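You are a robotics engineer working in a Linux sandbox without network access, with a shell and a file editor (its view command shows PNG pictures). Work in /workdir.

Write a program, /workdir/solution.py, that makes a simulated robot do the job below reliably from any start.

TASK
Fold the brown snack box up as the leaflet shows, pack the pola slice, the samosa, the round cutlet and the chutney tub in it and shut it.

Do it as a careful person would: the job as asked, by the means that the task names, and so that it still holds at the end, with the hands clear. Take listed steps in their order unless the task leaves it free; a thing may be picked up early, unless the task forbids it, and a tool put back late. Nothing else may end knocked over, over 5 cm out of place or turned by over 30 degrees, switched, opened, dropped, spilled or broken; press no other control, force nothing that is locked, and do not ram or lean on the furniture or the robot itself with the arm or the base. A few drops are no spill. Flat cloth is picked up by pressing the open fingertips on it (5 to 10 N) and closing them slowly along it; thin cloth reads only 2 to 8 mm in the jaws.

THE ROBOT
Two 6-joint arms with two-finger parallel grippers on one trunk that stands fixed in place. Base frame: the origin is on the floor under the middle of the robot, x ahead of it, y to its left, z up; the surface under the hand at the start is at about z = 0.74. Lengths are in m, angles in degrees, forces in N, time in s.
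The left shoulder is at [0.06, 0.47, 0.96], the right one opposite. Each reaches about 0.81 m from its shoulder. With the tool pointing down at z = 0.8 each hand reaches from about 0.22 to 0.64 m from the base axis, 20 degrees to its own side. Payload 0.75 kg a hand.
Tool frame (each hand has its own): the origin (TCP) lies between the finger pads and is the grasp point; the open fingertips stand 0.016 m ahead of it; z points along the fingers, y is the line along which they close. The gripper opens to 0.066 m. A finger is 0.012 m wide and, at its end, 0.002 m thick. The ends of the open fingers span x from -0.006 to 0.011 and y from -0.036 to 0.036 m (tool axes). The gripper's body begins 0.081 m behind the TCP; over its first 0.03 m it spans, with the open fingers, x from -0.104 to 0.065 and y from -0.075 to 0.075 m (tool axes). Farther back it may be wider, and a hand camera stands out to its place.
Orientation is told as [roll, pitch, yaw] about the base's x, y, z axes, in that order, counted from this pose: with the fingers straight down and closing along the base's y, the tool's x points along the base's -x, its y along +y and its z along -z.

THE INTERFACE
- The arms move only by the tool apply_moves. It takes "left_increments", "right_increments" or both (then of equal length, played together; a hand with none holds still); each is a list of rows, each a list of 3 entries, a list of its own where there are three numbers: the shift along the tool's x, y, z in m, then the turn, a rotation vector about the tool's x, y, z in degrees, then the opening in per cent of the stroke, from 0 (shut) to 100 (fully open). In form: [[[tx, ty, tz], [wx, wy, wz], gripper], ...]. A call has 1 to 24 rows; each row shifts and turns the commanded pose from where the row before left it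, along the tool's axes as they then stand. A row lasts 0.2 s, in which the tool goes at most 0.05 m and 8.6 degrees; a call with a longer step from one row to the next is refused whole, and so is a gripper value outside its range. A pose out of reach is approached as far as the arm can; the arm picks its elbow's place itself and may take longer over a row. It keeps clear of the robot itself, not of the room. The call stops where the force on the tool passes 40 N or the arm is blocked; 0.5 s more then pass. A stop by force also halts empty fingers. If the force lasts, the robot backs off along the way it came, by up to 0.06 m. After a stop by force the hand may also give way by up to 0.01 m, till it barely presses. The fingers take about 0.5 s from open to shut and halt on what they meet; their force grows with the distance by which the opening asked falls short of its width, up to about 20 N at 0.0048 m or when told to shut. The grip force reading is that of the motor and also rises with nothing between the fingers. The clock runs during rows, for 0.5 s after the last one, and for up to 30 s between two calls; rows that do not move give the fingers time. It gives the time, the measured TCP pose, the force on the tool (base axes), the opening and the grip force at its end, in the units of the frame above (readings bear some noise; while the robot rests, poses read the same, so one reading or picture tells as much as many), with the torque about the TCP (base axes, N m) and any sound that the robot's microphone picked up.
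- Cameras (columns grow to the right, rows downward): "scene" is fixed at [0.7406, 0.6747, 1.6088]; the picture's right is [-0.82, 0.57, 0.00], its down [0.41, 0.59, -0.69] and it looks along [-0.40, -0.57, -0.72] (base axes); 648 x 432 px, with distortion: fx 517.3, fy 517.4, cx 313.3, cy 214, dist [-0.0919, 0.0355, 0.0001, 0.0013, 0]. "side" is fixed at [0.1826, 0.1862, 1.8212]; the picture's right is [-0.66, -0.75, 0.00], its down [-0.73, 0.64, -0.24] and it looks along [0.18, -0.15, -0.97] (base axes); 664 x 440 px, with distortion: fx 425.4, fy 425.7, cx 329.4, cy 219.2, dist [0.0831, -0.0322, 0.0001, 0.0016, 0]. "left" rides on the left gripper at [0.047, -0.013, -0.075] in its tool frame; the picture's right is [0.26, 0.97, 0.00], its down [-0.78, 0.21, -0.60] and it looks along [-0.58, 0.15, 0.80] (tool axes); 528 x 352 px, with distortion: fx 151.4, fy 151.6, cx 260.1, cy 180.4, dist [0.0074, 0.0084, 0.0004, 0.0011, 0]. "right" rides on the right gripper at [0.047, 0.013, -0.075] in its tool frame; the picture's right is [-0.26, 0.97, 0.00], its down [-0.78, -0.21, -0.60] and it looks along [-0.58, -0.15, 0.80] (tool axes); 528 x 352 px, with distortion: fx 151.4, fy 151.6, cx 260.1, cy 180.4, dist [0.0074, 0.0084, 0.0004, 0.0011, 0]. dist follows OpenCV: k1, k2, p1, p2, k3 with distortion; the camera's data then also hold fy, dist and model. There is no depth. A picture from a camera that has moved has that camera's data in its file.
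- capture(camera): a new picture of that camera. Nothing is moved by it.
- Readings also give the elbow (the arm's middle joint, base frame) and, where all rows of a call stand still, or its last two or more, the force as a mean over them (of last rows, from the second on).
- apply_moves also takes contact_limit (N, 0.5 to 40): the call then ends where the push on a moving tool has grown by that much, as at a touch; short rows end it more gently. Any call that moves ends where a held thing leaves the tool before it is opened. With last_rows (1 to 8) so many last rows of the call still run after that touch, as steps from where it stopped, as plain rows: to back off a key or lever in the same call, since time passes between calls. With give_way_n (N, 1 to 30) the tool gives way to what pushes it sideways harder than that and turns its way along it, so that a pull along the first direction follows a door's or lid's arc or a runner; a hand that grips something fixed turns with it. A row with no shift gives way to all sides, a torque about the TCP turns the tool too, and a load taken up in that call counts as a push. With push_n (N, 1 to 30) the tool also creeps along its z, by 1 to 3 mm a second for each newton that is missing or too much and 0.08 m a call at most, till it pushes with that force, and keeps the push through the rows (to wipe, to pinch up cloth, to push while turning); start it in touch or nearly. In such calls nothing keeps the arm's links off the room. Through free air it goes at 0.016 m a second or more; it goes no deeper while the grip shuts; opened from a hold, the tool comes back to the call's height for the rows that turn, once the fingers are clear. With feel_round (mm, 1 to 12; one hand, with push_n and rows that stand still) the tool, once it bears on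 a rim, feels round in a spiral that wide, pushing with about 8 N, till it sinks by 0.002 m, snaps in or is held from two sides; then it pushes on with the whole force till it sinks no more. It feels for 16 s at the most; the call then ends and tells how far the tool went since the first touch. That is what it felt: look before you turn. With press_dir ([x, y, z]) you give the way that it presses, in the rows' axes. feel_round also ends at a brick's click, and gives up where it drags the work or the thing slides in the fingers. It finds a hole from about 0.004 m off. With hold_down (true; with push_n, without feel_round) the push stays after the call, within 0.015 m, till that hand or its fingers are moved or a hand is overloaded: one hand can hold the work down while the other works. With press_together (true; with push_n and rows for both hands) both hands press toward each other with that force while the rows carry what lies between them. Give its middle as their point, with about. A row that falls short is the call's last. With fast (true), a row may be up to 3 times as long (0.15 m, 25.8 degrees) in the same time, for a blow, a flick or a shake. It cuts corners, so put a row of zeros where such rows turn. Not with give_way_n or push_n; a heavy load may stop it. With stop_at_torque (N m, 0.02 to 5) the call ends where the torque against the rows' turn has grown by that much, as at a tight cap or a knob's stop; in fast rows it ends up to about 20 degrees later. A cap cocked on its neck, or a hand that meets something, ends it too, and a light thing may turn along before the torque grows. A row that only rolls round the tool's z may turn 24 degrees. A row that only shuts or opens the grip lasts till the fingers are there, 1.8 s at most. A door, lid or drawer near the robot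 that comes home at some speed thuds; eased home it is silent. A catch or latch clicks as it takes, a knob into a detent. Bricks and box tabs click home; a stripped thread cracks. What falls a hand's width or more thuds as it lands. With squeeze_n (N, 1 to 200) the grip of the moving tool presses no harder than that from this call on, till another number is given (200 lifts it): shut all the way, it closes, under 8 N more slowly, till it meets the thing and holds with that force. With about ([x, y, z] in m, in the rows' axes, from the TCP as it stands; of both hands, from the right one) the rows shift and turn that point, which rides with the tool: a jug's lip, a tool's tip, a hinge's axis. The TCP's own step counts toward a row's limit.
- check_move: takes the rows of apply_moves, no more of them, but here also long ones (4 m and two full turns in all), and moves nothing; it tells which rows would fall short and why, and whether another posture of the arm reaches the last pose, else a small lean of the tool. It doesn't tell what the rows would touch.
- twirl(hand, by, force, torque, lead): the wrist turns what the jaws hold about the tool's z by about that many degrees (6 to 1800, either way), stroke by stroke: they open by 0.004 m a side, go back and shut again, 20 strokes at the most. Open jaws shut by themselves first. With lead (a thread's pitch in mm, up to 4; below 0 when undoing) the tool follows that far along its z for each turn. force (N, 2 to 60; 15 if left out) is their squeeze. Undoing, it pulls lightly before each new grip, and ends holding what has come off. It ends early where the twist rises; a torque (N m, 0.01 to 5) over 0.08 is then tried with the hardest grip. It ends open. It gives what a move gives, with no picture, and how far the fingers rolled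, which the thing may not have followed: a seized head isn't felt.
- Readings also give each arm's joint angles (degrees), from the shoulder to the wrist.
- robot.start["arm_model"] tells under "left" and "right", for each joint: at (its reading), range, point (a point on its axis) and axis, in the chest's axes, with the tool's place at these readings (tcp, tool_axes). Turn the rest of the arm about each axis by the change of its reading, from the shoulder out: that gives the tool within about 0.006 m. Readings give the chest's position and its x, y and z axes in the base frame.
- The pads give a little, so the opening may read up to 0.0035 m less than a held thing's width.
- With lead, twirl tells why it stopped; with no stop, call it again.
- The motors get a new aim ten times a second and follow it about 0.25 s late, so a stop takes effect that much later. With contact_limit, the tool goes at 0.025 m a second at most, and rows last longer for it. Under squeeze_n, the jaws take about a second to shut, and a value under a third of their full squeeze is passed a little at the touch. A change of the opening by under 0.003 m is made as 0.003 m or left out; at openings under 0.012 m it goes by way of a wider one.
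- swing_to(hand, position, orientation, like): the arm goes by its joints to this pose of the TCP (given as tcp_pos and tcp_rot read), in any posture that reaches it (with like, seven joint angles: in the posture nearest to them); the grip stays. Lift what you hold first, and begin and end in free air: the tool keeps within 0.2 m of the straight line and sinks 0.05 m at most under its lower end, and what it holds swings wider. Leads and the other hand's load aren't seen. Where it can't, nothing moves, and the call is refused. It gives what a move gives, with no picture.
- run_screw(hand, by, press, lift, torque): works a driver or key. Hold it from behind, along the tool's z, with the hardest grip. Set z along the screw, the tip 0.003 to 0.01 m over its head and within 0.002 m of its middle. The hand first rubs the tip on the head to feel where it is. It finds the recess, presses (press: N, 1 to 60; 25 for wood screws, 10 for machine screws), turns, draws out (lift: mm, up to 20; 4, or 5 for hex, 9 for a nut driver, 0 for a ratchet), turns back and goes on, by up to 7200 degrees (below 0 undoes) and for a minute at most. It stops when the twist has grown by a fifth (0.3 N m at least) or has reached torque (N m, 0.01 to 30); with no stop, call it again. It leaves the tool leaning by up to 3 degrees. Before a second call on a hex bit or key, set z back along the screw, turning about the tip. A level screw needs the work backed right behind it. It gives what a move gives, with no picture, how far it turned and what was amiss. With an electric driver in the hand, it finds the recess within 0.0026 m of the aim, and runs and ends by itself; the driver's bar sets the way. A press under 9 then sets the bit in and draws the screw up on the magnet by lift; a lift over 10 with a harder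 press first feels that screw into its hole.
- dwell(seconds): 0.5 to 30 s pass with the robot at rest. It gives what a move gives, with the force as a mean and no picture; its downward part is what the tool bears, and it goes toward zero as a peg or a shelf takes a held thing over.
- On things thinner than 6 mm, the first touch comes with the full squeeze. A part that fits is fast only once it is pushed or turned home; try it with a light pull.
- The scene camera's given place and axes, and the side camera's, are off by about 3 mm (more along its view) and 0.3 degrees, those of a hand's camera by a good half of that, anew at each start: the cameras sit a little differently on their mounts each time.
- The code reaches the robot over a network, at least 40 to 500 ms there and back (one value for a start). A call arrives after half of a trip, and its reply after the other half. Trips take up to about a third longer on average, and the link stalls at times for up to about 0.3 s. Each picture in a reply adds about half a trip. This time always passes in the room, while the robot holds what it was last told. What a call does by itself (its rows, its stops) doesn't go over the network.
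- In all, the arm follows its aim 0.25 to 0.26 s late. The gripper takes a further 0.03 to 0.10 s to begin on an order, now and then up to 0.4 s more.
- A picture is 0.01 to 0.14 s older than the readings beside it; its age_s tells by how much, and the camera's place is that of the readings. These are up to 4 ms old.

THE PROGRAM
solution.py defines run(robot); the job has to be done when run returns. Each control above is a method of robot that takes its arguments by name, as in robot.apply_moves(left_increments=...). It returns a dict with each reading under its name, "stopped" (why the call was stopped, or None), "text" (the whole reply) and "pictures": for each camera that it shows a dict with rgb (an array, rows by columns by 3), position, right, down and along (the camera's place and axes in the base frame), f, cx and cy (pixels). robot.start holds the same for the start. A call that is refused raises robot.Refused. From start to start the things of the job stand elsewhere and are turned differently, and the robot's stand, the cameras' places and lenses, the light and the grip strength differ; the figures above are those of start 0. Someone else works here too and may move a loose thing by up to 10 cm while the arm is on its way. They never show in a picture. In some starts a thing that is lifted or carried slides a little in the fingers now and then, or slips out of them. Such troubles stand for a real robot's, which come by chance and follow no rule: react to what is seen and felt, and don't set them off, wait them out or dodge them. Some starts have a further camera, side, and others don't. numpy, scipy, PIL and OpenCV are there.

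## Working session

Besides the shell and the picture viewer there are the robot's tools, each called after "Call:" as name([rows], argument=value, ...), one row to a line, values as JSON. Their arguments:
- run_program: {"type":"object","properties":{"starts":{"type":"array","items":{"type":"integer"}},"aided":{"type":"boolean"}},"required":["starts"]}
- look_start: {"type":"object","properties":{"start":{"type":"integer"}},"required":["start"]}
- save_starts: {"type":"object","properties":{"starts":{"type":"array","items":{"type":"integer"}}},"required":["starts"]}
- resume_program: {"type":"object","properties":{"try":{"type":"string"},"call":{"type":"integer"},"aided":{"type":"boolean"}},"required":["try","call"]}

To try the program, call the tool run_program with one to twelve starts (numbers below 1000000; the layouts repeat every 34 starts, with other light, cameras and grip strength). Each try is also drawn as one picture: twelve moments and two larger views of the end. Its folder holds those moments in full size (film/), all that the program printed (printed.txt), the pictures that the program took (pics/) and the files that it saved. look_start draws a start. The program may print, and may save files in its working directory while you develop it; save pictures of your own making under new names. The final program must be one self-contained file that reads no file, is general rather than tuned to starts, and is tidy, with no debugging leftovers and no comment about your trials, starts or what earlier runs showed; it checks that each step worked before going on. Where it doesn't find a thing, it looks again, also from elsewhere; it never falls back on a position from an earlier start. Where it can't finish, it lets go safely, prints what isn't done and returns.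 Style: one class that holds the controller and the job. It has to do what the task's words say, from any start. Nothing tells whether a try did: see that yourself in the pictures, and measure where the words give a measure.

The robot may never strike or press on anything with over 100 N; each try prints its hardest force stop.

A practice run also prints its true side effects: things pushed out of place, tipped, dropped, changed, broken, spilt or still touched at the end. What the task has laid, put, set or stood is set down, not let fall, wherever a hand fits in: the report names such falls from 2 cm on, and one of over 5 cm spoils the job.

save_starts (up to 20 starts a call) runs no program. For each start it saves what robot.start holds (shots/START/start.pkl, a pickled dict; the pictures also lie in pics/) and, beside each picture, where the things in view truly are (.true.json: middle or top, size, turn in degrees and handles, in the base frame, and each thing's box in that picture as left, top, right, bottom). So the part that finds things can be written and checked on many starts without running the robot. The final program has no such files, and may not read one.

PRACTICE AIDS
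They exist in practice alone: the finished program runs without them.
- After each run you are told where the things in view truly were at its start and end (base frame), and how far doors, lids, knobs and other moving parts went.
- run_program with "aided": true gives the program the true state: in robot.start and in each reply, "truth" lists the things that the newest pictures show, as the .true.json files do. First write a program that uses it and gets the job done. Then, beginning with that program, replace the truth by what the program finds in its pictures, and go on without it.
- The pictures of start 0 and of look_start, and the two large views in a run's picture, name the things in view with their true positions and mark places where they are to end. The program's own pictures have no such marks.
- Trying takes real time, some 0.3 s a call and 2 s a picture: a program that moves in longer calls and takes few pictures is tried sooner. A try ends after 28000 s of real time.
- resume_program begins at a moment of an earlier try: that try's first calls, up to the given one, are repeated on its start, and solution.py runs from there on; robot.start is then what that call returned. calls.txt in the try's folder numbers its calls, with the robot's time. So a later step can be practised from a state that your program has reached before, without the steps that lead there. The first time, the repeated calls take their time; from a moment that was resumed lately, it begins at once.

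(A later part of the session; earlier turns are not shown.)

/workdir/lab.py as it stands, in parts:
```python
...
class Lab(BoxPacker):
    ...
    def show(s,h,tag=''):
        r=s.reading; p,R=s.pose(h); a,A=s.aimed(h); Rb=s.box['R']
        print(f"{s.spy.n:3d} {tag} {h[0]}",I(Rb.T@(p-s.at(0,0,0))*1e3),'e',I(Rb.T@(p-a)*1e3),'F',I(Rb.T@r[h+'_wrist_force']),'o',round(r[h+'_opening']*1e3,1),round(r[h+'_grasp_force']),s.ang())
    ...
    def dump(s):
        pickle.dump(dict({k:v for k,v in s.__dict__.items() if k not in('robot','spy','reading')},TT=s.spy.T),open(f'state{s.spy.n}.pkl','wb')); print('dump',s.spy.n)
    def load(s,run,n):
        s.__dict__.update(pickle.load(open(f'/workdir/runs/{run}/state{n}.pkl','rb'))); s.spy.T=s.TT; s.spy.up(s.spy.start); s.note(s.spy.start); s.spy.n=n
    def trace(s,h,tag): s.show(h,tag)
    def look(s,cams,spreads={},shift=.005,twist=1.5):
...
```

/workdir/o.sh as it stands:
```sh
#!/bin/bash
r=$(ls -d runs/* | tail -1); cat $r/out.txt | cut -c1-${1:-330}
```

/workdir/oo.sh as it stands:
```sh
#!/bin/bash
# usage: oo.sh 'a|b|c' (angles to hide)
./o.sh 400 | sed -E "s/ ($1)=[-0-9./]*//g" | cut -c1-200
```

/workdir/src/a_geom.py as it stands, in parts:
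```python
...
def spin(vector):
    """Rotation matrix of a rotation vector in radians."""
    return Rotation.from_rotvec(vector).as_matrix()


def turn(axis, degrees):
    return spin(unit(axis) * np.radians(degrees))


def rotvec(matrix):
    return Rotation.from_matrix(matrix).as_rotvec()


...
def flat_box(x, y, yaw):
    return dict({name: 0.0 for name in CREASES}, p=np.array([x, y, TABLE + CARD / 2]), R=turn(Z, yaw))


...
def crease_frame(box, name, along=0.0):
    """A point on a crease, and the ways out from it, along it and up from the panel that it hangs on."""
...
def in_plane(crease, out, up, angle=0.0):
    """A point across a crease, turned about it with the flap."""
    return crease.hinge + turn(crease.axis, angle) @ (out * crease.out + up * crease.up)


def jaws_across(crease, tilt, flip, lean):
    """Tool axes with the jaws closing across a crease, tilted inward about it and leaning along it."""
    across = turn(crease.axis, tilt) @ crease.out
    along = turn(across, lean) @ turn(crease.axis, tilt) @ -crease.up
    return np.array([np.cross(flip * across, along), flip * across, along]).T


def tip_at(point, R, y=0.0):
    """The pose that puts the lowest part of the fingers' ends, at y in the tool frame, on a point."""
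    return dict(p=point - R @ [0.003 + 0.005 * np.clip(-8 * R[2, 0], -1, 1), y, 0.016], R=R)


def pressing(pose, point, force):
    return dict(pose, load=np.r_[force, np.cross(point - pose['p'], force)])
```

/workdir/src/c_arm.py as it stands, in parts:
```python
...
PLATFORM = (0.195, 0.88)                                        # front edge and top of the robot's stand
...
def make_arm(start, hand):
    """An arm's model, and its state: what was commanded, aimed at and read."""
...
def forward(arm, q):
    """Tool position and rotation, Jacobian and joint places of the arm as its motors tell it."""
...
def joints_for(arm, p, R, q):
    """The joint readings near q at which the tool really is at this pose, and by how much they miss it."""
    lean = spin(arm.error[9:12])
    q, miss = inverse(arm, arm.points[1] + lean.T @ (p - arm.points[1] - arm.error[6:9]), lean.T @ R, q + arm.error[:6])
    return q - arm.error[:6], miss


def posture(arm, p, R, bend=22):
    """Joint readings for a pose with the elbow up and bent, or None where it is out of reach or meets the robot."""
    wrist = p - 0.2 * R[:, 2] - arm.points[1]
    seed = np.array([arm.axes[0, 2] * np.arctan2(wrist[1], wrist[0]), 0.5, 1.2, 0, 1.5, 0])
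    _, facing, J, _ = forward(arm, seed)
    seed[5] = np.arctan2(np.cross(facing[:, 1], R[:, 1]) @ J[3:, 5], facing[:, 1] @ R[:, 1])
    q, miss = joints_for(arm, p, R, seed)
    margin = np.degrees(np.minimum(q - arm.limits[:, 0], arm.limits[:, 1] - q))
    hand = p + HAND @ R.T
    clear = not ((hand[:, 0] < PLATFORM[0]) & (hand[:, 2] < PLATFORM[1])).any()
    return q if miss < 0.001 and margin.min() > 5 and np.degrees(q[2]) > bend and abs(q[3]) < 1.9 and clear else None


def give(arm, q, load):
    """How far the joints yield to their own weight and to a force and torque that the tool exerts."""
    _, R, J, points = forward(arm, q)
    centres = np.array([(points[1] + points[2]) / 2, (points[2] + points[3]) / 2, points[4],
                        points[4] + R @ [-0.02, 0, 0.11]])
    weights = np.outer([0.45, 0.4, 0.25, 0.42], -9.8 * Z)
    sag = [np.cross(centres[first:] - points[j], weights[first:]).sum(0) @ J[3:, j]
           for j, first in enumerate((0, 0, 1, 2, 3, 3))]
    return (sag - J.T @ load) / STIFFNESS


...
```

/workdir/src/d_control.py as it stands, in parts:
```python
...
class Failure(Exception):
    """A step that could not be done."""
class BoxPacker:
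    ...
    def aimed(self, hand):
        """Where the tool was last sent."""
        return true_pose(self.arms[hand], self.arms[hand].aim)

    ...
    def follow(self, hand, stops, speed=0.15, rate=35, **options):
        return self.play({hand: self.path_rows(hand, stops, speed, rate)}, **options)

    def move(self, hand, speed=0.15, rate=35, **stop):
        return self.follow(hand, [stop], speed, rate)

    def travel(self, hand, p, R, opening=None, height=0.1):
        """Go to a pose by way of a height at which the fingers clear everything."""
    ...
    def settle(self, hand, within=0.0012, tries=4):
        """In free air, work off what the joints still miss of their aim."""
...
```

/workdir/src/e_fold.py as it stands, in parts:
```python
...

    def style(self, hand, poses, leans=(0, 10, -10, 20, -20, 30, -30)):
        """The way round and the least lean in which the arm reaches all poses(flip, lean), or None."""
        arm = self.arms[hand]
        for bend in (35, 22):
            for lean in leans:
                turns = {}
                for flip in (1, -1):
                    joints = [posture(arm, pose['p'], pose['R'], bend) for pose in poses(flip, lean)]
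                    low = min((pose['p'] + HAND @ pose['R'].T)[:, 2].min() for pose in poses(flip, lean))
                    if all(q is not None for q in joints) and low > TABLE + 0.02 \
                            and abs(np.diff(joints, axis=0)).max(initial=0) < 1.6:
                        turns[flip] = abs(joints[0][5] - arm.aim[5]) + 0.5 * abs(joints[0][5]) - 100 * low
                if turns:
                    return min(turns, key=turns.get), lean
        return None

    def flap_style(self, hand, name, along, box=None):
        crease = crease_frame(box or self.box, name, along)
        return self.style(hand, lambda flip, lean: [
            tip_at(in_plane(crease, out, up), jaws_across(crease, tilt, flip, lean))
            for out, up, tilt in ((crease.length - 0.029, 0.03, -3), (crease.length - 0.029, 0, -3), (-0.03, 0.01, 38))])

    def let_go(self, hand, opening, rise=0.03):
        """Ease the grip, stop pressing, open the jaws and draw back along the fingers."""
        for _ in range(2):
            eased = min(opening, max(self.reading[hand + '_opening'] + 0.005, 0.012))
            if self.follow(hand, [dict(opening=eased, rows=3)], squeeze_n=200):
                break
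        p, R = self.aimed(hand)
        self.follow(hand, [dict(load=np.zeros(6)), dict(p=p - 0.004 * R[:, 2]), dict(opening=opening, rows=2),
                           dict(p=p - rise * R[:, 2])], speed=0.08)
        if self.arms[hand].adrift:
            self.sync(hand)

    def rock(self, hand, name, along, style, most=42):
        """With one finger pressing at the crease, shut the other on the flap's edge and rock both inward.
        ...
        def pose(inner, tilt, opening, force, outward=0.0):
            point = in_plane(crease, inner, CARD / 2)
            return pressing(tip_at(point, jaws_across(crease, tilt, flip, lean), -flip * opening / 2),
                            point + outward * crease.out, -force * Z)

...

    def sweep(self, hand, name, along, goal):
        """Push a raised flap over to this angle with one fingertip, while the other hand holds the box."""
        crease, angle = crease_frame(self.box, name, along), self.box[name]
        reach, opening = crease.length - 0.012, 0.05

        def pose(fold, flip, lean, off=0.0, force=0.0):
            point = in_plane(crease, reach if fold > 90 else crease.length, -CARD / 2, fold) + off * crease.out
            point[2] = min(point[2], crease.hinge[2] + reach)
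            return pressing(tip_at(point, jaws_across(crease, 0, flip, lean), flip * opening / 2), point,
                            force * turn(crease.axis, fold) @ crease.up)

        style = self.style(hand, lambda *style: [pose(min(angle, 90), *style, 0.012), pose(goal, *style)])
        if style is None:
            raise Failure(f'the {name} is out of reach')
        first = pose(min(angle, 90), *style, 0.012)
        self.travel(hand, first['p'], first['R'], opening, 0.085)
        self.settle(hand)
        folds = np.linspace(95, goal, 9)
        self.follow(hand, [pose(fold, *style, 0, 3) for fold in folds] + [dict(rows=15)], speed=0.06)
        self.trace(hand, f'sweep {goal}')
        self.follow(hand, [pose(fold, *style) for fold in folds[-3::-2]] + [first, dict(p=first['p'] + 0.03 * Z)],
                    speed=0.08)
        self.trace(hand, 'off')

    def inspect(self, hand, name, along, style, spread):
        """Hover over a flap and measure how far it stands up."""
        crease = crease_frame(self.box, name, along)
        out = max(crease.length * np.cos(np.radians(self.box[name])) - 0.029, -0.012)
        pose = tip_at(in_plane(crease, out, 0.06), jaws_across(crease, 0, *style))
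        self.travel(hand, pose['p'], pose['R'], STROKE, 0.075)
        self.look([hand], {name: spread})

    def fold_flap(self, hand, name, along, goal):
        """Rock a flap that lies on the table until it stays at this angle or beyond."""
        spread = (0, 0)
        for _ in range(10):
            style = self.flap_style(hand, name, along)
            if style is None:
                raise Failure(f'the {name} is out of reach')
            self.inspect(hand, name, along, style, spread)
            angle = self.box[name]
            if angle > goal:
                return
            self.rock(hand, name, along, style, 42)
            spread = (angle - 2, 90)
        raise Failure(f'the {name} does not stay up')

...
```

```bash
cd /workdir; ./oo.sh 'front|top|inner|ns|fs|nfe|ffe|nbe|fbe'
```

```text
395 held r 22,-28,17 e 0,-1,-1 F 6,8,18 o 39.5 0 T[0.393, 0.12] 3
   reseed
396 fit44 148 0.88 d [5.  0.6] -0.3
dump 396
398 fit45 136 0.84 d [5.1 1.5] -0.1
404 touch l -111,248,18 e 1,1,0 F -1,1,20 o 43.8 8 T[0.392, 0.119] 3
405 pinch l -111,248,18 e 1,1,0 F 1,1,34 o 43.7 13 T[0.392, 0.119] 3
406 rock 8 l -108,248,22 e 3,1,0 F -2,3,33 o 43.2 15 T[0.392, 0.119] 3 nw=12.5
407 rock 20 l -103,248,26 e 3,1,0 F -3,3,31 o 42.5 12 T[0.392, 0.119] 3 nw=24.7
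408 rock 31 l -101,247,28 e -1,0,-1 F -5,1,31 o 36.8 16 T[0.392, 0.119] 3 nw=34.0
409 rock 42 l -96,247,29 e -2,0,1 F -6,1,35 o 36.8 16 T[0.392, 0.119] 3 nw=45.4
411 off 46 l -80,246,43 e 0,-1,1 F -1,0,-3 o 65.9 0 T[0.393, 0.118] 2 nw=18.3
413 fit46 114 0.79 d [5.5 1.5] 0.1 nw=19/18
   scan near wing 20.0 24.0 21.0 true 18.3
419 touch l -109,248,18 e 1,1,0 F 0,1,15 o 41.4 7 T[0.393, 0.118] 2 nw=18.4
420 pinch l -109,249,18 e 1,2,0 F -1,1,26 o 41.3 13 T[0.393, 0.118] 2 nw=18.4
421 rock 8 l -107,248,22 e 2,1,0 F -3,2,20 o 38.3 12 T[0.393, 0.118] 2 nw=31.3
422 rock 20 l -104,248,25 e 0,1,0 F -4,2,20 o 35.0 12 T[0.393, 0.118] 2 nw=42.8
423 rock 31 l -100,247,27 e -2,0,1 F -6,1,19 o 34.4 12 T[0.393, 0.118] 2 nw=54.3
424 rock 42 l -94,247,28 e -2,0,1 F -6,2,18 o 33.8 12 T[0.393, 0.118] 2 nw=65.8
426 off 64 l -79,247,42 e 1,0,0 F -1,0,-2 o 63.7 0 T[0.394, 0.117] 1 nw=32.6
428 fit47 112 0.78 d [5.8 1.3] 0.4 nw=33/33
   scan near wing 32.0 22.0 7.0 true 32.6
430 touch l -106,247,18 e 2,0,0 F -1,2,16 o 37.3 3 T[0.394, 0.117] 2 nw=32.6
431 pinch l -101,247,18 e 7,0,1 F 7,3,18 o 20.4 11 T[0.394, 0.117] 2 nw=57.7
432 rock 8 l -94,246,20 e 5,-1,0 F 1,1,12 o 7.8 6 T[0.394, 0.117] 2 nw=84.7
433 rock 20 l -89,246,19 e 1,-1,0 F -3,-1,13 o 2.9 12 T[0.394, 0.117] 2 nw=102.6
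434 rock 31 l -85,246,18 e -1,-1,0 F -6,0,18 o 2.8 13 T[0.394, 0.117] 2 nw=113.9
435 rock 42 l -82,246,17 e -1,-1,0 F -8,0,19 o 3.0 14 T[0.394, 0.117] 2 nw=123.7
436 back l -95,247,20 e -1,0,1 F -1,-1,6 o 2.3 11 T[0.394, 0.117] 2 nw=84.1
438 off 130 l -97,247,37 e -1,0,-1 F 1,0,-3 o 33.4 0 T[0.394, 0.117] 2 nw=64.8
440 fit48 108 0.76 d [5.3 1.6] -0.5 nw=64/65
   scan near wing 64.0 19.0 10.0 true 64.8
dump 440
442 fit49 79 0.77 d [5.7 1.2] -0.3 nw=65/65 fw=3/0
447 touch l 112,244,18 e 0,-1,0 F -5,1,8 o 42.8 3 T[0.394, 0.117] 1 nw=64.8
448 pinch l 112,244,18 e 0,-1,0 F -1,0,31 o 42.4 16 T[0.394, 0.117] 1 nw=64.8
449 rock 8 l 108,244,23 e -1,-1,0 F 5,-2,19 o 41.9 15 T[0.394, 0.117] 1 nw=64.8 fw=12.7
450 rock 20 l 104,245,26 e -1,0,-1 F 10,-2,13 o 37.4 14 T[0.394, 0.117] 2 nw=64.8 fw=22.4
```

```bash
cd /workdir; cat > t11.py <<'E'
import pickle,glob
exec(''.join(open(f).read() for f in sorted(glob.glob('/workdir/src/[a-y]_*.py'))))
np.set_printoptions(precision=1,suppress=True,linewidth=200)
st=pickle.load(open('shots/3/start.pkl','rb'))
for h in HANDS:
    a=make_arm(st,h); print(np.degrees(a.limits).T); print(a.points*1000, a.axes, np.degrees(a.at))
a=make_arm(st,'left')
b=flat_box(.394,.117,1)
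c=crease_frame(b,'far wing')
for lean in (0,10,-10,20,-20):
  print(lean)
  for tilt in range(-3,44,9):
    t=tip_at(in_plane(c,0,0.01),jaws_across(c,tilt,1,lean)); q=posture(a,t['p'],t['R'])
    print('  ',tilt,None if q is None else np.degrees(q))
E
python3 t11.py
```

```text
[[-175. -104.    2. -175. -105. -175.]
 [ 175.   70.  178.  175.  126.  175.]]
[[  60.   470.2  912.1]
 [  60.   470.2  960.1]
 [ 170.3  318.4 1201.7]
 [ 287.6  157.  1188.2]
 [ 346.3   76.3 1181.5]
 [ 344.8   78.2 1076.8]] [[ 0.   0.  -1. ]
 [ 0.8  0.6  0. ]
 [ 0.8  0.6  0. ]
 [-0.6  0.8  0.1]
 [ 0.8  0.6 -0. ]
 [ 0.  -0.   1. ]] [54.  26.6 67.2  0.  87.5 53.7]
[[-175. -104.    2. -175. -105. -175.]
 [ 175.   70.  178.  175.  126.  175.]]
[[  60.  -469.8  912. ]
 [  60.  -469.8  960.1]
 [ 143.7 -410.3 1248.2]
 [ 306.6 -294.5 1244.5]
 [ 388.1 -236.5 1242.7]
 [ 386.2 -237.9 1138. ]] [[ 0.   0.   1. ]
 [-0.6  0.8  0. ]
 [-0.6  0.8  0. ]
 [ 0.8  0.6 -0. ]
 [-0.6  0.8  0. ]
 [-0.  -0.  -1. ]] [35.4  8.4 82.7  0.  90.3 35.2]
0
   -3 [ 13.6  35.7  96.6   0.9  50.6 -76.1]
   6 [ 14.7  31.5 105.3  -2.7  37.4 -72.2]
   15 [ 16.1  28.4 113.4 -10.8  24.3 -63.6]
   24 [ 17.6  26.8 120.5 -37.7  12.4 -35.9]
   33 None
   42 None
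10
   -3 [ 17.5  37.4  94.  -10.5  55.1 -65.3]
   6 [ 19.   33.2 102.7 -16.9  43.2 -57.3]
   15 [ 20.6  30.2 110.5 -28.7  32.3 -43.6]
   24 [ 22.4  28.6 117.5 -51.5  24.1 -18.6]
   33 [ 24.4  28.6 123.4 -86.3  22.9  18.9]
   42 None
-10
   -3 [  9.4  35.   98.6  13.9  48.4 -88.8]
   6 [ 10.3  30.8 107.3  15.1  35.1 -91.1]
   15 [ 11.3  27.8 115.2  18.4  21.3 -95.4]
   24 [  12.4   26.2  122.4   36.5    7.3 -114. ]
   33 [ 13.7  26.3 128.6 -11.1  -9.4 -66.8]
   42 [ 15.   28.4 133.6   2.1 -24.9 -80.1]
20
   -3 [ 21.8  40.3  90.4 -19.7  61.5 -56.4]
   6 [ 23.4  36.4  98.7 -26.9  51.3 -46.4]
   15 [ 25.2  33.6 106.2 -37.8  42.6 -32.4]
   24 [ 27.2  32.1 112.8 -54.   36.7 -12.7]
   33 [ 29.4  32.1 118.3 -74.2  35.2  11.5]
   42 [ 31.5  33.6 122.6 -93.2  38.9  34.9]
-20
   -3 [   4.7   35.3  100.1   27.2   48.9 -102.7]
   6 [   5.1   31.4  108.5   33.3   36.8 -111.4]
   15 [   5.6   28.6  116.1   46.6   25.4 -126.9]
   24 [   6.2   27.2  123.1   78.5   17.2 -161.1]
   33 None
   42 None
```

```bash
cd /workdir; python3 - <<'E'
s=open('src/e_fold.py').read()
i=s.index('    def style'); j=s.index('    def let_go')
s=s[:i]+'''    def style(self, hand, poses, leans=(0, 10, -10, 20, -20, 30, -30)):
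        """The way round and the lean in which the arm goes most easily through poses(flip, lean), or None."""
        arm, costs = self.arms[hand], {}
        for lean in leans:
            if costs and abs(lean) > min(costs.values()):
                break
            for flip in (1, -1):
                path = poses(flip, lean)
                joints = track(arm, path)
                if joints is not None:
                    q = np.degrees(joints)
                    low = min((pose['p'] + HAND @ pose['R'].T)[:, 2].min() for pose in path) - TABLE
                    costs[flip, lean] = (abs(lean) + 2 * max(0, 35 - q[:, 2].min()) + 2 * max(0, 22 - abs(q[:, 4]).min())
                                         + 500 * max(0, 0.04 - low) + 0.03 * abs(q[0, 5] - np.degrees(arm.aim[5]))
                                         + 0.02 * abs(q[:, 5]).max())
        return min(costs, key=costs.get, default=None)

    def flap_style(self, hand, name, along, box=None):
        crease = crease_frame(box or self.box, name, along)
        return self.style(hand, lambda flip, lean: [
            tip_at(in_plane(crease, out, up), jaws_across(crease, tilt, flip, lean))
            for out, up, tilt in ((crease.length - 0.029, 0.03, -3), (crease.length - 0.029, 0, -3), (0.012, 0.015, 42),
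                                  (-0.003, 0, 42))])

'''+s[j:]
open('src/e_fold.py','w').write(s)
s=open('src/c_arm.py').read()
i=s.index('def posture'); j=s.index('def give')
s=s[:i]+'''def allowed(arm, q, p, R, bend):
    """Whether the joints are within their ranges, the elbow is bent and the hand is clear of stand and table."""
    margin = np.degrees(np.minimum(q - arm.limits[:, 0], arm.limits[:, 1] - q))
    hand = p + HAND @ R.T
    return (margin.min() > 5 and np.degrees(q[2]) > bend and abs(q[3]) < 2 and hand[:, 2].min() > TABLE + 0.02
            and not ((hand[:, 0] < PLATFORM[0]) & (hand[:, 2] < PLATFORM[1])).any())


def posture(arm, p, R, bend=22):
    """Joint readings for a pose with the elbow up, or None where it is out of reach or meets the robot."""
    wrist = p - 0.2 * R[:, 2] - arm.points[1]
    seed = np.array([arm.axes[0, 2] * np.arctan2(wrist[1], wrist[0]), 0.5, 1.2, 0, 1.5, 0])
    _, facing, J, _ = forward(arm, seed)
    seed[5] = np.arctan2(np.cross(facing[:, 1], R[:, 1]) @ J[3:, 5], facing[:, 1] @ R[:, 1])
    q, miss = joints_for(arm, p, R, seed)
    return q if miss < 0.001 and allowed(arm, q, p, R, bend) else None


def track(arm, poses, bend=22):
    """Joint readings along straight lines through poses, or None where the arm cannot follow them."""
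    joints = [posture(arm, poses[0]['p'], poses[0]['R'], bend)]
    if joints[0] is None:
        return None
    for first, second in zip(poses, poses[1:]):
        shift, twist = second['p'] - first['p'], rotvec(second['R'] @ first['R'].T)
        count = int(max(np.linalg.norm(shift) / 0.05, np.linalg.norm(twist) / 0.16)) + 1
        for t in np.arange(1, count + 1) / count:
            p, R = first['p'] + t * shift, spin(t * twist) @ first['R']
            q, miss = joints_for(arm, p, R, joints[-1])
            if miss > 0.001 or abs(q - joints[-1]).max() > 0.7 or not allowed(arm, q, p, R, bend):
                return None
            joints.append(q)
    return np.array(joints)


'''+s[j:]
open('src/c_arm.py','w').write(s)
E
cat > solution.py <<'E'
import sys; sys.path.insert(0,'/workdir')
from ex import *
def run(robot):
    s=Lab(robot,'043_start3',440); h='left'
    s.fold_flap(h,'far wing',0,55); s.dump()
    s.fold_flap(h,'tuck',0,50); s.dump()
    for name in ('near wing','far wing'):
        s.sweep(h,name,0,165); s.look([h]); s.dump()
E
```

```text
(no output)
```

Call:
resume_program(try="043_start3", call=440, aided=true)

```text
start 3: the program crashed; ended at 855 s after 0 calls; force stops 0; side effects: snack box is still touched; picture: runs/044_start3/film.png
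truly, at the start (base frame, m): brown snack box middle [0.351, 0.113, 0.741], turned 0.0 degrees; pola slice middle [0.344, -0.199, 0.761], turned 71.0 degrees; brown snack box inside top [0.351, 0.115, 0.743], turned 0.0 degrees; samosa middle [0.422, -0.225, 0.759], turned 71.0 degrees; round cutlet middle [0.502, -0.253, 0.759], turned -109.0 degrees; chutney tub middle [0.58, -0.28, 0.761], turned 71.0 degrees; brown snack box front wall middle [0.35, -0.012, 0.741], turned to -0.0 degrees (shut 90.0, open 0.0); brown snack box wall top middle [0.35, -0.04, 0.741], turned to -0.0 degrees (shut 90.0, open 0.0); brown snack box left side middle [0.23, 0.114, 0.741], turned to 0.0 degrees (shut 90.0, open 0.0); brown snack box right side middle [0.471, 0.113, 0.741], turned to 0.0 degrees (shut 90.0, open 0.0); brown snack box inner wall middle [0.35, -0.067, 0.741], turned to 0.0 degrees (shut 90.0, open 0.0); brown snack box left front ear middle [0.23, -0.013, 0.741], turned to -0.0 degrees (shut 90.0, open 0.0); brown snack box right front ear middle [0.471, -0.015, 0.741], turned to -0.0 degrees (shut 90.0, open 0.0); brown snack box back wall middle [0.351, 0.239, 0.741], turned to -0.0 degrees (shut 90.0, open 0.0); small white board middle [0.462, -0.239, 0.745], turned 71.0 degrees; brown snack box left back ear middle [0.231, 0.239, 0.741], turned to 0.0 degrees (shut 90.0, open 0.0)
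truly, at the end (base frame, m): brown snack box middle [0.394, 0.117, 0.741], turned 2.0 degrees; pola slice middle [0.344, -0.199, 0.761], turned 71.0 degrees; brown snack box inside top [0.394, 0.118, 0.743], turned 2.0 degrees; samosa middle [0.422, -0.225, 0.759], turned 71.0 degrees; round cutlet middle [0.502, -0.253, 0.759], turned -109.0 degrees; chutney tub middle [0.58, -0.28, 0.761], turned 71.0 degrees; brown snack box left lid wing middle [0.287, 0.363, 0.759], turned to 64.8 degrees (shut 90.0, open 0.0); brown snack box inner wall middle [0.397, 0.022, 0.767], turned to 100.3 degrees (shut 90.0, open 0.0); brown snack box front wall middle [0.397, 0.015, 0.766], turned to 89.5 degrees (shut 90.0, open 0.0); brown snack box wall top middle [0.397, 0.018, 0.79], turned to 78.7 degrees (shut 90.0, open 0.0); brown snack box right side middle [0.491, 0.119, 0.766], turned to 88.7 degrees (shut 90.0, open 0.0); brown snack box left side middle [0.297, 0.114, 0.766], turned to 89.1 degrees (shut 90.0, open 0.0); brown snack box lid middle [0.387, 0.363, 0.741], turned to -0.0 degrees (shut 90.0, open 0.0); brown snack box left back ear middle [0.32, 0.22, 0.766], turned to 75.0 degrees (shut 90.0, open 0.0); brown snack box right back ear middle [0.462, 0.223, 0.766], turned to 75.9 degrees (shut 90.0, open 0.0); brown snack box back wall middle [0.391, 0.242, 0.741], turned to 0.0 degrees (shut 90.0, open 0.0)
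truly, parts that move: brown snack box front wall turns from 90 (shut) to 0 (open) degrees: -0 at the start, -0 to 89.5 on the way, 89.5 at the end; brown snack box wall top turns from 90 (shut) to 0 (open) degrees: -0 at the start, -0 to 78.7 on the way, 78.7 at the end; brown snack box left side turns from 90 (shut) to 0 (open) degrees: 0 at the start, 0 to 89.2 on the way, 89.1 at the end; brown snack box right side turns from 90 (shut) to 0 (open) degrees: 0 at the start, 0 to 88.8 on the way, 88.7 at the end; brown snack box inner wall turns from 90 (shut) to 0 (open) degrees: 0 at the start, 0 to 100.3 on the way, 100.3 at the end; brown snack box left front ear turns from 90 (shut) to 0 (open) degrees: -0 at the start, -0 to 89.6 on the way, 89.6 at the end; brown snack box right front ear turns from 90 (shut) to 0 (open) degrees: -0 at the start, -0 to -0 on the way, -0 at the end; brown snack box back wall turns from 90 (shut) to 0 (open) degrees: -0 at the start, -0 to -0 on the way, 0 at the end
Traceback (most recent call last):
  File "solution.py", line 5, in run
    s.fold_flap(h,'far wing',0,55); s.dump()
    ~~~~~~~~~~~^^^^^^^^^^^^^^^^^^^
  File "<string>", line 854, in fold_flap
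lab.Failure: the far wing is out of reach
```

```bash
cd /workdir; ./oo.sh 'front|top|inner|ns|fs|nfe|ffe|nbe|fbe'
```

```text
(no output)
```

```bash
cd /workdir; cat > solution.py <<'E'
import sys; sys.path.insert(0,'/workdir')
from ex import *
def scoop(s,hand,name,along,push,tilt=0,top=70):
    crease,angle=crease_frame(s.box,name,along),s.box[name]; opening=.05
    def pose(fold,flip,lean,off=0.,force=0.,down=0.):
        edge=in_plane(crease,crease.length,-CARD/2,fold)
        point=edge+off*crease.out-Z*min(.012,max(edge[2]-TABLE,0)*(1 if fold<=angle else 0)+ (edge[2]-TABLE if fold>angle and 0 else 0))
        if fold>angle: point[2]=edge[2]-np.interp(fold,[angle,angle+30],[min(.012,in_plane(crease,crease.length,-CARD/2,angle)[2]-TABLE),.008])
        return pressing(tip_at(point,jaws_across(crease,tilt,flip,lean),flip*opening/2),point,-force*crease.out-down*Z)
    st=s.style(hand,lambda *st:[pose(angle,*st,.01),pose(top,*st)]); print(st)
    a=pose(angle,*st,.007); s.travel(hand,a['p']+.006*Z,a['R'],opening,.085); s.settle(hand)
    s.follow(hand,[a,dict(pose(angle,*st,.007,0,3),rows=2)],speed=.03); s.show(hand,'down')
    s.follow(hand,[dict(pose(angle,*st,0,push,3),rows=5)],speed=.03); s.show(hand,'push')
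    for f in (5,10,15,20,30,45,60,top):
        if f>angle: s.follow(hand,[dict(pose(f,*st,0,np.interp(f,[10,60],[push,3])),rows=2)],speed=.03); s.show(hand,f'arc{f}')
    s.follow(hand,[pose(top,*st,.03)]); p=s.aimed(hand)[0]; s.move(hand,p=p+.03*Z); s.show(hand,'off')
def run(robot):
    s=Lab(robot,'043_start3',440); h='left'
    s.inspect(h,'far wing',0,(1,0),(0,0)); s.box['far wing']=0
    scoop(s,h,'far wing',0,8); s.look([h]); s.dump()
    s.inspect(h,'tuck',0,s.flap_style(h,'tuck',0),(0,0)); s.box['tuck']=0
    scoop(s,h,'tuck',0,12); s.look([h]); s.dump()
E
```

```text
(no output)
```

Call:
resume_program(try="043_start3", call=440, aided=true)

```text
start 3: the program ran to its end; ended at 897 s after 34 calls; force stops 0; side effects: snack box is still touched; picture: runs/045_start3/film.png
truly, at the start (base frame, m): brown snack box middle [0.351, 0.113, 0.741], turned 0.0 degrees; pola slice middle [0.344, -0.199, 0.761], turned 71.0 degrees; brown snack box inside top [0.351, 0.115, 0.743], turned 0.0 degrees; samosa middle [0.422, -0.225, 0.759], turned 71.0 degrees; round cutlet middle [0.502, -0.253, 0.759], turned -109.0 degrees; chutney tub middle [0.58, -0.28, 0.761], turned 71.0 degrees; brown snack box front wall middle [0.35, -0.012, 0.741], turned to -0.0 degrees (shut 90.0, open 0.0); brown snack box wall top middle [0.35, -0.04, 0.741], turned to -0.0 degrees (shut 90.0, open 0.0); brown snack box left side middle [0.23, 0.114, 0.741], turned to 0.0 degrees (shut 90.0, open 0.0); brown snack box right side middle [0.471, 0.113, 0.741], turned to 0.0 degrees (shut 90.0, open 0.0); brown snack box inner wall middle [0.35, -0.067, 0.741], turned to 0.0 degrees (shut 90.0, open 0.0); brown snack box left front ear middle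 [0.23, -0.013, 0.741], turned to -0.0 degrees (shut 90.0, open 0.0); brown snack box right front ear middle [0.471, -0.015, 0.741], turned to -0.0 degrees (shut 90.0, open 0.0); brown snack box back wall middle [0.351, 0.239, 0.741], turned to -0.0 degrees (shut 90.0, open 0.0); small white board middle [0.462, -0.239, 0.745], turned 71.0 degrees; brown snack box left back ear middle [0.231, 0.239, 0.741], turned to 0.0 degrees (shut 90.0, open 0.0)
truly, at the end (base frame, m): brown snack box middle [0.394, 0.116, 0.741], turned 2.0 degrees; pola slice middle [0.344, -0.199, 0.761], turned 71.0 degrees; brown snack box inside top [0.394, 0.118, 0.743], turned 2.0 degrees; samosa middle [0.422, -0.225, 0.759], turned 71.0 degrees; round cutlet middle [0.502, -0.253, 0.759], turned -109.0 degrees; chutney tub middle [0.58, -0.28, 0.761], turned 71.0 degrees; brown snack box inner wall middle [0.396, 0.022, 0.767], turned to 100.3 degrees (shut 90.0, open 0.0); brown snack box front wall middle [0.397, 0.015, 0.766], turned to 89.5 degrees (shut 90.0, open 0.0); brown snack box wall top middle [0.397, 0.018, 0.79], turned to 78.7 degrees (shut 90.0, open 0.0); brown snack box lid flap middle [0.384, 0.479, 0.742], turned to 0.1 degrees (shut 90.0, open 0.0); brown snack box right side middle [0.491, 0.119, 0.766], turned to 88.6 degrees (shut 90.0, open 0.0); brown snack box left side middle [0.297, 0.114, 0.766], turned to 89.1 degrees (shut 90.0, open 0.0); brown snack box lid middle [0.387, 0.363, 0.742], turned to -0.1 degrees (shut 90.0, open 0.0); brown snack box right back ear middle [0.462, 0.223, 0.766], turned to 75.9 degrees (shut 90.0, open 0.0); brown snack box left back ear middle [0.32, 0.22, 0.766], turned to 75.0 degrees (shut 90.0, open 0.0); brown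 snack box back wall middle [0.39, 0.242, 0.741], turned to 0.1 degrees (shut 90.0, open 0.0)
truly, parts that move: brown snack box front wall turns from 90 (shut) to 0 (open) degrees: -0 at the start, -0 to 89.5 on the way, 89.5 at the end; brown snack box wall top turns from 90 (shut) to 0 (open) degrees: -0 at the start, -0 to 78.7 on the way, 78.7 at the end; brown snack box left side turns from 90 (shut) to 0 (open) degrees: 0 at the start, 0 to 89.1 on the way, 89.1 at the end; brown snack box right side turns from 90 (shut) to 0 (open) degrees: 0 at the start, 0 to 88.7 on the way, 88.6 at the end; brown snack box inner wall turns from 90 (shut) to 0 (open) degrees: 0 at the start, 0 to 100.3 on the way, 100.3 at the end; brown snack box left front ear turns from 90 (shut) to 0 (open) degrees: -0 at the start, -0 to -0 on the way, -0 at the end; brown snack box right front ear turns from 90 (shut) to 0 (open) degrees: -0 at the start, -0 to 89.6 on the way, 89.6 at the end; brown snack box back wall turns from 90 (shut) to 0 (open) degrees: -0 at the start, -0 to 0.1 on the way, 0.1 at the end
```

```bash
cd /workdir; ./oo.sh 'front|top|inner|ns|fs|nfe|ffe|nbe|fbe'
```

```text
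442 fit49 95 0.78 d [ 5.6 -0.1] -0.3 nw=65/65 fw=3/0
(1, 0)
444 down l 112,248,19 e -1,1,3 F -4,1,11 o 50.2 0 T[0.394, 0.117] 2 nw=64.8
445 push l 106,247,19 e -1,0,3 F 8,1,4 o 49.3 0 T[0.394, 0.117] 2 nw=64.8
446 arc5 l 102,246,19 e -4,-1,1 F 6,0,1 o 50.4 1 T[0.394, 0.117] 2 nw=64.8
447 arc10 l 100,245,19 e -6,-2,-1 F 6,-1,0 o 50.3 1 T[0.394, 0.117] 2 nw=64.8
448 arc15 l 98,245,19 e -7,-2,-3 F 5,0,-2 o 50.2 0 T[0.394, 0.117] 2 nw=64.8
449 arc20 l 95,244,19 e -9,-3,-5 F 4,0,-1 o 50.0 0 T[0.394, 0.117] 2 nw=64.8
450 arc30 l 94,244,23 e -8,-3,-5 F 4,-2,-2 o 50.0 0 T[0.394, 0.117] 2 nw=64.8
451 arc45 l 89,245,33 e -7,-2,-3 F 5,0,-3 o 50.0 0 T[0.394, 0.117] 2 nw=64.8
452 arc60 l 85,245,40 e -3,-2,-3 F 5,0,-3 o 50.0 0 T[0.394, 0.117] 2 nw=64.8
453 arc70 l 79,246,44 e -3,-1,-2 F 4,-1,-3 o 50.0 0 T[0.394, 0.117] 2 nw=64.8
455 off l 113,248,76 e 1,1,0 F 0,0,-3 o 50.0 0 T[0.394, 0.117] 2 nw=64.8
456 fit50 87 0.80 d [ 5.2 -0.1] -0.4 nw=65/65
dump 456
458 fit51 64 0.82 d [4.4 0.2] -0.3 tuck=-4/0 nw=65/65
   off tuck -4.337503315289602 0.4
(1, 0)
462 down l 3,365,19 e 0,-1,3 F -4,2,19 o 49.7 0 T[0.394, 0.117] 2 nw=64.8
463 push l 3,358,19 e 0,0,3 F -4,16,15 o 49.1 0 T[0.394, 0.117] 2 nw=64.8
464 arc5 l 1,331,20 e -2,-27,2 F 2,0,-2 o 50.0 0 T[0.394, 0.116] 2 nw=64.8
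465 arc10 l 1,331,21 e -2,-27,1 F 3,0,-2 o 50.0 0 T[0.394, 0.116] 2 nw=64.8
466 arc15 l 1,331,23 e -2,-27,1 F 3,0,-2 o 50.0 0 T[0.394, 0.116] 2 nw=64.8
467 arc20 l 0,331,25 e -3,-26,1 F 2,0,-3 o 50.0 0 T[0.394, 0.116] 2 nw=64.8
468 arc30 l 1,332,30 e -2,-22,1 F 1,0,-3 o 50.0 0 T[0.394, 0.116] 2 nw=64.8
469 arc45 l 4,333,38 e 1,-15,2 F 0,0,-3 o 50.0 0 T[0.394, 0.116] 2 nw=64.8
470 arc60 l 3,332,45 e 0,-8,2 F 0,1,-2 o 50.0 0 T[0.394, 0.116] 2 nw=64.8
471 arc70 l 3,326,49 e 0,-7,2 F 0,1,-2 o 50.0 0 T[0.394, 0.116] 2 nw=64.7
473 off l 3,362,79 e 0,-1,2 F 0,-1,-2 o 50.0 0 T[0.394, 0.116] 2 nw=64.7
474 fit52 52 0.75 d [5.7 0.2] -0.2 nw=65/65
dump 474
```

```bash
cd /workdir; sed -i "s/scoop(s,h,'far wing',0,8)/scoop(s,h,'far wing',0,8,-7)/; s/scoop(s,h,'tuck',0,12)/scoop(s,h,'tuck',0,12,-7)/" solution.py
```

```text
(no output)
```

Call:
resume_program(try="043_start3", call=440, aided=true)

```text
start 3: the program ran to its end; ended at 902 s after 39 calls; force stops 0; side effects: snack box is still touched; picture: runs/046_start3/film.png
truly, at the start (base frame, m): brown snack box middle [0.351, 0.113, 0.741], turned 0.0 degrees; pola slice middle [0.344, -0.199, 0.761], turned 71.0 degrees; brown snack box inside top [0.351, 0.115, 0.743], turned 0.0 degrees; samosa middle [0.422, -0.225, 0.759], turned 71.0 degrees; round cutlet middle [0.502, -0.253, 0.759], turned -109.0 degrees; chutney tub middle [0.58, -0.28, 0.761], turned 71.0 degrees; brown snack box front wall middle [0.35, -0.012, 0.741], turned to -0.0 degrees (shut 90.0, open 0.0); brown snack box wall top middle [0.35, -0.04, 0.741], turned to -0.0 degrees (shut 90.0, open 0.0); brown snack box left side middle [0.23, 0.114, 0.741], turned to 0.0 degrees (shut 90.0, open 0.0); brown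 snack box right side middle [0.471, 0.113, 0.741], turned to 0.0 degrees (shut 90.0, open 0.0); brown snack box inner wall middle [0.35, -0.067, 0.741], turned to 0.0 degrees (shut 90.0, open 0.0); brown snack box left front ear middle [0.23, -0.013, 0.741], turned to -0.0 degrees (shut 90.0, open 0.0); brown snack box right front ear middle [0.471, -0.015, 0.741], turned to -0.0 degrees (shut 90.0, open 0.0); brown snack box back wall middle [0.351, 0.239, 0.741], turned to -0.0 degrees (shut 90.0, open 0.0); small white board middle [0.462, -0.239, 0.745], turned 71.0 degrees; brown snack box left back ear middle [0.231, 0.239, 0.741], turned to 0.0 degrees (shut 90.0, open 0.0)
truly, at the end (base frame, m): brown snack box middle [0.389, 0.118, 0.741], turned 5.0 degrees; pola slice middle [0.344, -0.199, 0.761], turned 71.0 degrees; brown snack box inside top [0.388, 0.12, 0.743], turned 5.0 degrees; samosa middle [0.422, -0.225, 0.759], turned 71.0 degrees; round cutlet middle [0.502, -0.253, 0.759], turned -109.0 degrees; chutney tub middle [0.58, -0.28, 0.761], turned 71.0 degrees; brown snack box inner wall middle [0.396, 0.024, 0.767], turned to 100.3 degrees (shut 90.0, open 0.0); brown snack box front wall middle [0.397, 0.017, 0.766], turned to 89.5 degrees (shut 90.0, open 0.0); brown snack box wall top middle [0.397, 0.02, 0.79], turned to 78.7 degrees (shut 90.0, open 0.0); brown snack box lid flap middle [0.359, 0.479, 0.742], turned to 0.2 degrees (shut 90.0, open 0.0); brown snack box right side middle [0.485, 0.126, 0.766], turned to 88.6 degrees (shut 90.0, open 0.0); brown snack box left side middle [0.292, 0.11, 0.766], turned to 89.1 degrees (shut 90.0, open 0.0); brown snack box lid middle [0.368, 0.364, 0.742], turned to -0.0 degrees (shut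 90.0, open 0.0); brown snack box right back ear middle [0.451, 0.228, 0.766], turned to 75.9 degrees (shut 90.0, open 0.0); brown snack box left back ear middle [0.309, 0.217, 0.766], turned to 75.0 degrees (shut 90.0, open 0.0); brown snack box back wall middle [0.378, 0.243, 0.741], turned to 0.1 degrees (shut 90.0, open 0.0)
truly, parts that move: brown snack box front wall turns from 90 (shut) to 0 (open) degrees: -0 at the start, -0 to 89.5 on the way, 89.5 at the end; brown snack box wall top turns from 90 (shut) to 0 (open) degrees: -0 at the start, -0 to 78.7 on the way, 78.7 at the end; brown snack box left side turns from 90 (shut) to 0 (open) degrees: 0 at the start, 0 to 89.1 on the way, 89.1 at the end; brown snack box right side turns from 90 (shut) to 0 (open) degrees: 0 at the start, 0 to 88.7 on the way, 88.6 at the end; brown snack box inner wall turns from 90 (shut) to 0 (open) degrees: 0 at the start, 0 to 100.3 on the way, 100.3 at the end; brown snack box left front ear turns from 90 (shut) to 0 (open) degrees: -0 at the start, -0 to -0 on the way, -0 at the end; brown snack box right front ear turns from 90 (shut) to 0 (open) degrees: -0 at the start, -0 to 89.6 on the way, 89.6 at the end; brown snack box back wall turns from 90 (shut) to 0 (open) degrees: -0 at the start, -0 to 0.4 on the way, 0.1 at the end
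```

```bash
cd /workdir; ./oo.sh 'front|top|inner|ns|fs|nfe|ffe|nbe|fbe'
```

```text
442 fit49 95 0.79 d [ 5.6 -0.2] -0.3 nw=65/65 fw=3/0
(1, 0)
447 down l 116,246,19 e 0,-1,0 F -1,0,8 o 49.6 0 T[0.394, 0.117] 2 nw=64.8
448 push l 107,246,19 e -1,-1,0 F 11,0,0 o 50.9 3 T[0.394, 0.117] 2 nw=64.8
449 arc5 l 105,247,19 e -4,0,-2 F 7,3,-2 o 50.8 3 T[0.393, 0.117] 2 nw=64.8
450 arc10 l 104,247,20 e -4,0,-3 F 9,1,-3 o 50.8 3 T[0.393, 0.117] 2 nw=64.8
451 arc15 l 104,247,23 e -4,0,-2 F 9,1,-3 o 50.8 2 T[0.393, 0.117] 2 nw=64.8
452 arc20 l 103,247,25 e -3,0,-2 F 8,2,-3 o 50.8 3 T[0.393, 0.117] 2 nw=64.8
453 arc30 l 102,247,30 e -2,0,-1 F 9,1,-3 o 50.8 3 T[0.392, 0.117] 3 nw=64.8
454 arc45 l 98,248,39 e 0,1,0 F 9,1,-2 o 50.8 2 T[0.391, 0.118] 3 lid=3.4 nw=64.8
455 arc60 l 93,249,46 e 3,2,0 F 9,1,-3 o 50.8 2 T[0.39, 0.118] 4 lid=4.7 nw=64.8
456 arc70 l 88,251,50 e 4,4,1 F 8,2,-2 o 50.8 2 T[0.388, 0.119] 5 lid=5.6 nw=64.8 fw=1.6
458 off l 118,248,80 e 4,1,1 F 2,-1,-2 o 50.0 0 T[0.388, 0.119] 5 nw=64.8
   reseed
459 fit50 79 0.79 d [4.8 0.4] -0.4 nw=65/65 fw=2/1
dump 459
461 fit51 68 0.89 d [5.1 0.5] -0.0 tuck=-3/0 nw=65/65 fw=2/1
(1, 0)
467 down l 3,368,19 e 0,1,0 F -4,0,8 o 50.2 0 T[0.388, 0.119] 5 nw=64.7
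468 push l 4,359,20 e 1,-2,1 F -1,15,11 o 52.2 6 T[0.388, 0.119] 5 nw=64.7
469 arc5 l 4,359,22 e 1,-2,1 F 2,14,-3 o 51.8 6 T[0.388, 0.119] 5 nw=64.7
470 arc10 l 4,358,24 e 1,-2,1 F 2,13,-3 o 51.8 7 T[0.388, 0.119] 5 nw=64.7
471 arc15 l 4,358,26 e 1,-2,1 F 2,13,-2 o 51.8 6 T[0.388, 0.119] 5 nw=64.7
472 arc20 l 4,358,29 e 1,-1,2 F 1,12,-2 o 51.7 6 T[0.388, 0.119] 5 nw=64.7
473 arc30 l 4,358,32 e 1,2,1 F 1,11,-2 o 51.6 5 T[0.388, 0.119] 5 lid=2.1 nw=64.7
474 arc45 l 4,357,41 e 1,7,1 F -1,11,-3 o 51.6 5 T[0.388, 0.119] 5 lid=3.7 nw=64.7
475 arc60 l 5,357,47 e 2,15,1 F -2,13,-2 o 51.8 6 T[0.388, 0.118] 5 lid=5.1 nw=64.7
476 arc70 l 5,356,52 e 2,20,3 F -1,16,0 o 52.3 7 T[0.388, 0.118] 5 lid=6.4 nw=64.7
478 off l 2,368,81 e -1,2,2 F 0,-1,-3 o 50.0 0 T[0.389, 0.118] 5 nw=64.6
479 fit52 55 0.77 d [ 5.5 -0.2] -0.1 nw=65/65 fw=1/1
dump 479
```

```bash
cd /workdir; python3 - <<'E'
s=open('src/e_fold.py').read()
i=s.index('    def sweep'); j=s.index('    def inspect')
s=s[:i]+'''    def sweep(self, hand, name, along, goal):
        """Lift a flap by its edge and push it over to this angle with one finger; the other hand holds the box."""
        crease, angle = crease_frame(self.box, name, along), min(self.box[name], 90)
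        reach, opening = crease.length - 0.011, STROKE

        def pose(fold, flip, lean, off=0.0, force=0.0):
            point = in_plane(crease, reach if fold > 90 else crease.length, -CARD / 2, fold) + off * crease.out
            if fold <= 90:
                point[2] = max(point[2] - 0.011, TABLE + 0.005 + (fold - angle) * 0.0003)
            return pressing(tip_at(point, jaws_across(crease, 0, flip, lean), flip * opening / 2), point,
                            force * (turn(crease.axis, fold) @ crease.up if fold > 90 else -crease.out))

        style = self.style(hand, lambda *style: [pose(angle, *style, 0.008), pose(90, *style), pose(goal, *style)])
        if style is None:
            raise Failure(f'the {name} is out of reach')
        first = pose(angle, *style, 0.008)
        self.travel(hand, first['p'], first['R'], opening, 0.085)
        self.settle(hand)
        for part in np.array_split(np.arange(angle, goal, 8), 4):
            self.follow(hand, [pose(fold, *style, 0, 3) for fold in part], speed=0.04)
            self.trace(hand, f'sweep {part[-1]:.0f}')
        asked = goal
        for _ in range(4):
            self.follow(hand, [dict(pose(asked, *style, 0, 3), rows=3)], speed=0.04)
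            tip = self.pose(hand)[0] - pose(goal, *style)['p'] + in_plane(crease, reach, -CARD / 2, goal) - crease.hinge
            reached = np.degrees(np.arctan2(tip @ crease.up, tip @ crease.out) + CARD / 2 / reach) % 360
            self.trace(hand, f'asked {asked:.0f} reached {reached:.0f}')
            if reached > goal - 2:
                break
            asked = min(asked + goal - reached, 178)
        self.follow(hand, [dict(rows=15)])
        self.trace(hand, 'dwell')
        last = pose(90, *style, 0.012)
        self.follow(hand, [pose(fold, *style) for fold in np.linspace(goal, 90, 5)[1:]]
                    + [last, dict(p=last['p'] + 0.03 * Z)], speed=0.08)
        self.trace(hand, 'off')

'''+s[j:]
s=s.replace('''    def flap_style(self, hand, name, along, box=None):''','''    def flap_style(self, hand, name, along, most=42, box=None):''')
s=s.replace('''(0.012, 0.015, 42),
                                  (-0.003, 0, 42))])''','''(0.012, 0.015, most),
                                  (-0.003, 0, most))])''')
i=s.index('            style = self.flap_style(hand, name, along)\n'); j=s.index('            self.inspect(hand, name, along, style, spread)')
s=s[:i]+'''            style, most = next(((style, most) for most in (42, 37, 32, 27)
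                                if (style := self.flap_style(hand, name, along, most))), (None, 0))
            if style is None:
                raise Failure(f'the {name} is out of reach')
'''+s[j:]
s=s.replace("self.rock(hand, name, along, style, 42)","self.rock(hand, name, along, style, most)")
open('src/e_fold.py','w').write(s)
E
cat > solution.py <<'E'
import sys; sys.path.insert(0,'/workdir')
from ex import *
def run(robot):
    s=Lab(robot,'043_start3',440); h='left'
    s.fold_flap(h,'far wing',0,8); s.dump()
    for name in ('far wing','near wing'):
        s.sweep(h,name,0,150); s.look([h]); s.dump()
    s.fold_flap(h,'tuck',0,50); s.dump()
E
```

```text
(no output)
```

Call:
resume_program(try="043_start3", call=440, aided=true)

```text
start 3: the program crashed; ended at 901 s after 26 calls; force stops 0; side effects: snack box is still touched; picture: runs/047_start3/film.png
truly, at the start (base frame, m): brown snack box middle [0.351, 0.113, 0.741], turned 0.0 degrees; pola slice middle [0.344, -0.199, 0.761], turned 71.0 degrees; brown snack box inside top [0.351, 0.115, 0.743], turned 0.0 degrees; samosa middle [0.422, -0.225, 0.759], turned 71.0 degrees; round cutlet middle [0.502, -0.253, 0.759], turned -109.0 degrees; chutney tub middle [0.58, -0.28, 0.761], turned 71.0 degrees; brown snack box front wall middle [0.35, -0.012, 0.741], turned to -0.0 degrees (shut 90.0, open 0.0); brown snack box wall top middle [0.35, -0.04, 0.741], turned to -0.0 degrees (shut 90.0, open 0.0); brown snack box left side middle [0.23, 0.114, 0.741], turned to 0.0 degrees (shut 90.0, open 0.0); brown snack box right side middle [0.471, 0.113, 0.741], turned to 0.0 degrees (shut 90.0, open 0.0); brown snack box inner wall middle [0.35, -0.067, 0.741], turned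 to 0.0 degrees (shut 90.0, open 0.0); brown snack box left front ear middle [0.23, -0.013, 0.741], turned to -0.0 degrees (shut 90.0, open 0.0); brown snack box right front ear middle [0.471, -0.015, 0.741], turned to -0.0 degrees (shut 90.0, open 0.0); brown snack box back wall middle [0.351, 0.239, 0.741], turned to -0.0 degrees (shut 90.0, open 0.0); small white board middle [0.462, -0.239, 0.745], turned 71.0 degrees; brown snack box left back ear middle [0.231, 0.239, 0.741], turned to 0.0 degrees (shut 90.0, open 0.0)
truly, at the end (base frame, m): brown snack box middle [0.379, 0.12, 0.741], turned 10.0 degrees; pola slice middle [0.344, -0.199, 0.761], turned 71.0 degrees; brown snack box inside top [0.379, 0.122, 0.743], turned 10.0 degrees; samosa middle [0.422, -0.225, 0.759], turned 71.0 degrees; round cutlet middle [0.502, -0.253, 0.759], turned -109.0 degrees; chutney tub middle [0.58, -0.28, 0.761], turned 71.0 degrees; brown snack box inner wall middle [0.396, 0.027, 0.767], turned to 100.3 degrees (shut 90.0, open 0.0); brown snack box front wall middle [0.397, 0.02, 0.766], turned to 89.5 degrees (shut 90.0, open 0.0); brown snack box wall top middle [0.397, 0.023, 0.79], turned to 78.7 degrees (shut 90.0, open 0.0); brown snack box right lid wing middle [0.442, 0.385, 0.747], turned to 16.4 degrees (shut 90.0, open 0.0); brown snack box right side middle [0.474, 0.138, 0.766], turned to 88.6 degrees (shut 90.0, open 0.0); brown snack box left side middle [0.284, 0.102, 0.766], turned to 89.1 degrees (shut 90.0, open 0.0); brown snack box right back ear middle [0.43, 0.236, 0.766], turned to 75.9 degrees (shut 90.0, open 0.0); brown snack box lid middle [0.334, 0.362, 0.741], turned to -0.0 degrees (shut 90.0, open 0.0); brown snack box left back ear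 middle [0.29, 0.211, 0.766], turned to 75.0 degrees (shut 90.0, open 0.0); brown snack box back wall middle [0.356, 0.244, 0.741], turned to 0.0 degrees (shut 90.0, open 0.0)
truly, parts that move: brown snack box front wall turns from 90 (shut) to 0 (open) degrees: -0 at the start, -0 to 89.5 on the way, 89.5 at the end; brown snack box wall top turns from 90 (shut) to 0 (open) degrees: -0 at the start, -0 to 78.7 on the way, 78.7 at the end; brown snack box left side turns from 90 (shut) to 0 (open) degrees: 0 at the start, 0 to 89.1 on the way, 89.1 at the end; brown snack box right side turns from 90 (shut) to 0 (open) degrees: 0 at the start, 0 to 88.7 on the way, 88.6 at the end; brown snack box inner wall turns from 90 (shut) to 0 (open) degrees: 0 at the start, 0 to 100.3 on the way, 100.3 at the end; brown snack box left front ear turns from 90 (shut) to 0 (open) degrees: -0 at the start, -0 to -0 on the way, -0 at the end; brown snack box right front ear turns from 90 (shut) to 0 (open) degrees: -0 at the start, -0 to 89.6 on the way, 89.6 at the end; brown snack box back wall turns from 90 (shut) to 0 (open) degrees: -0 at the start, -0 to -0 on the way, 0 at the end
Traceback (most recent call last):
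  File "solution.py", line 7, in run
    s.sweep(h,name,0,150); s.look([h]); s.dump()
    ~~~~~~~^^^^^^^^^^^^^^
  File "<string>", line 830, in sweep
lab.Failure: the near wing is out of reach
```

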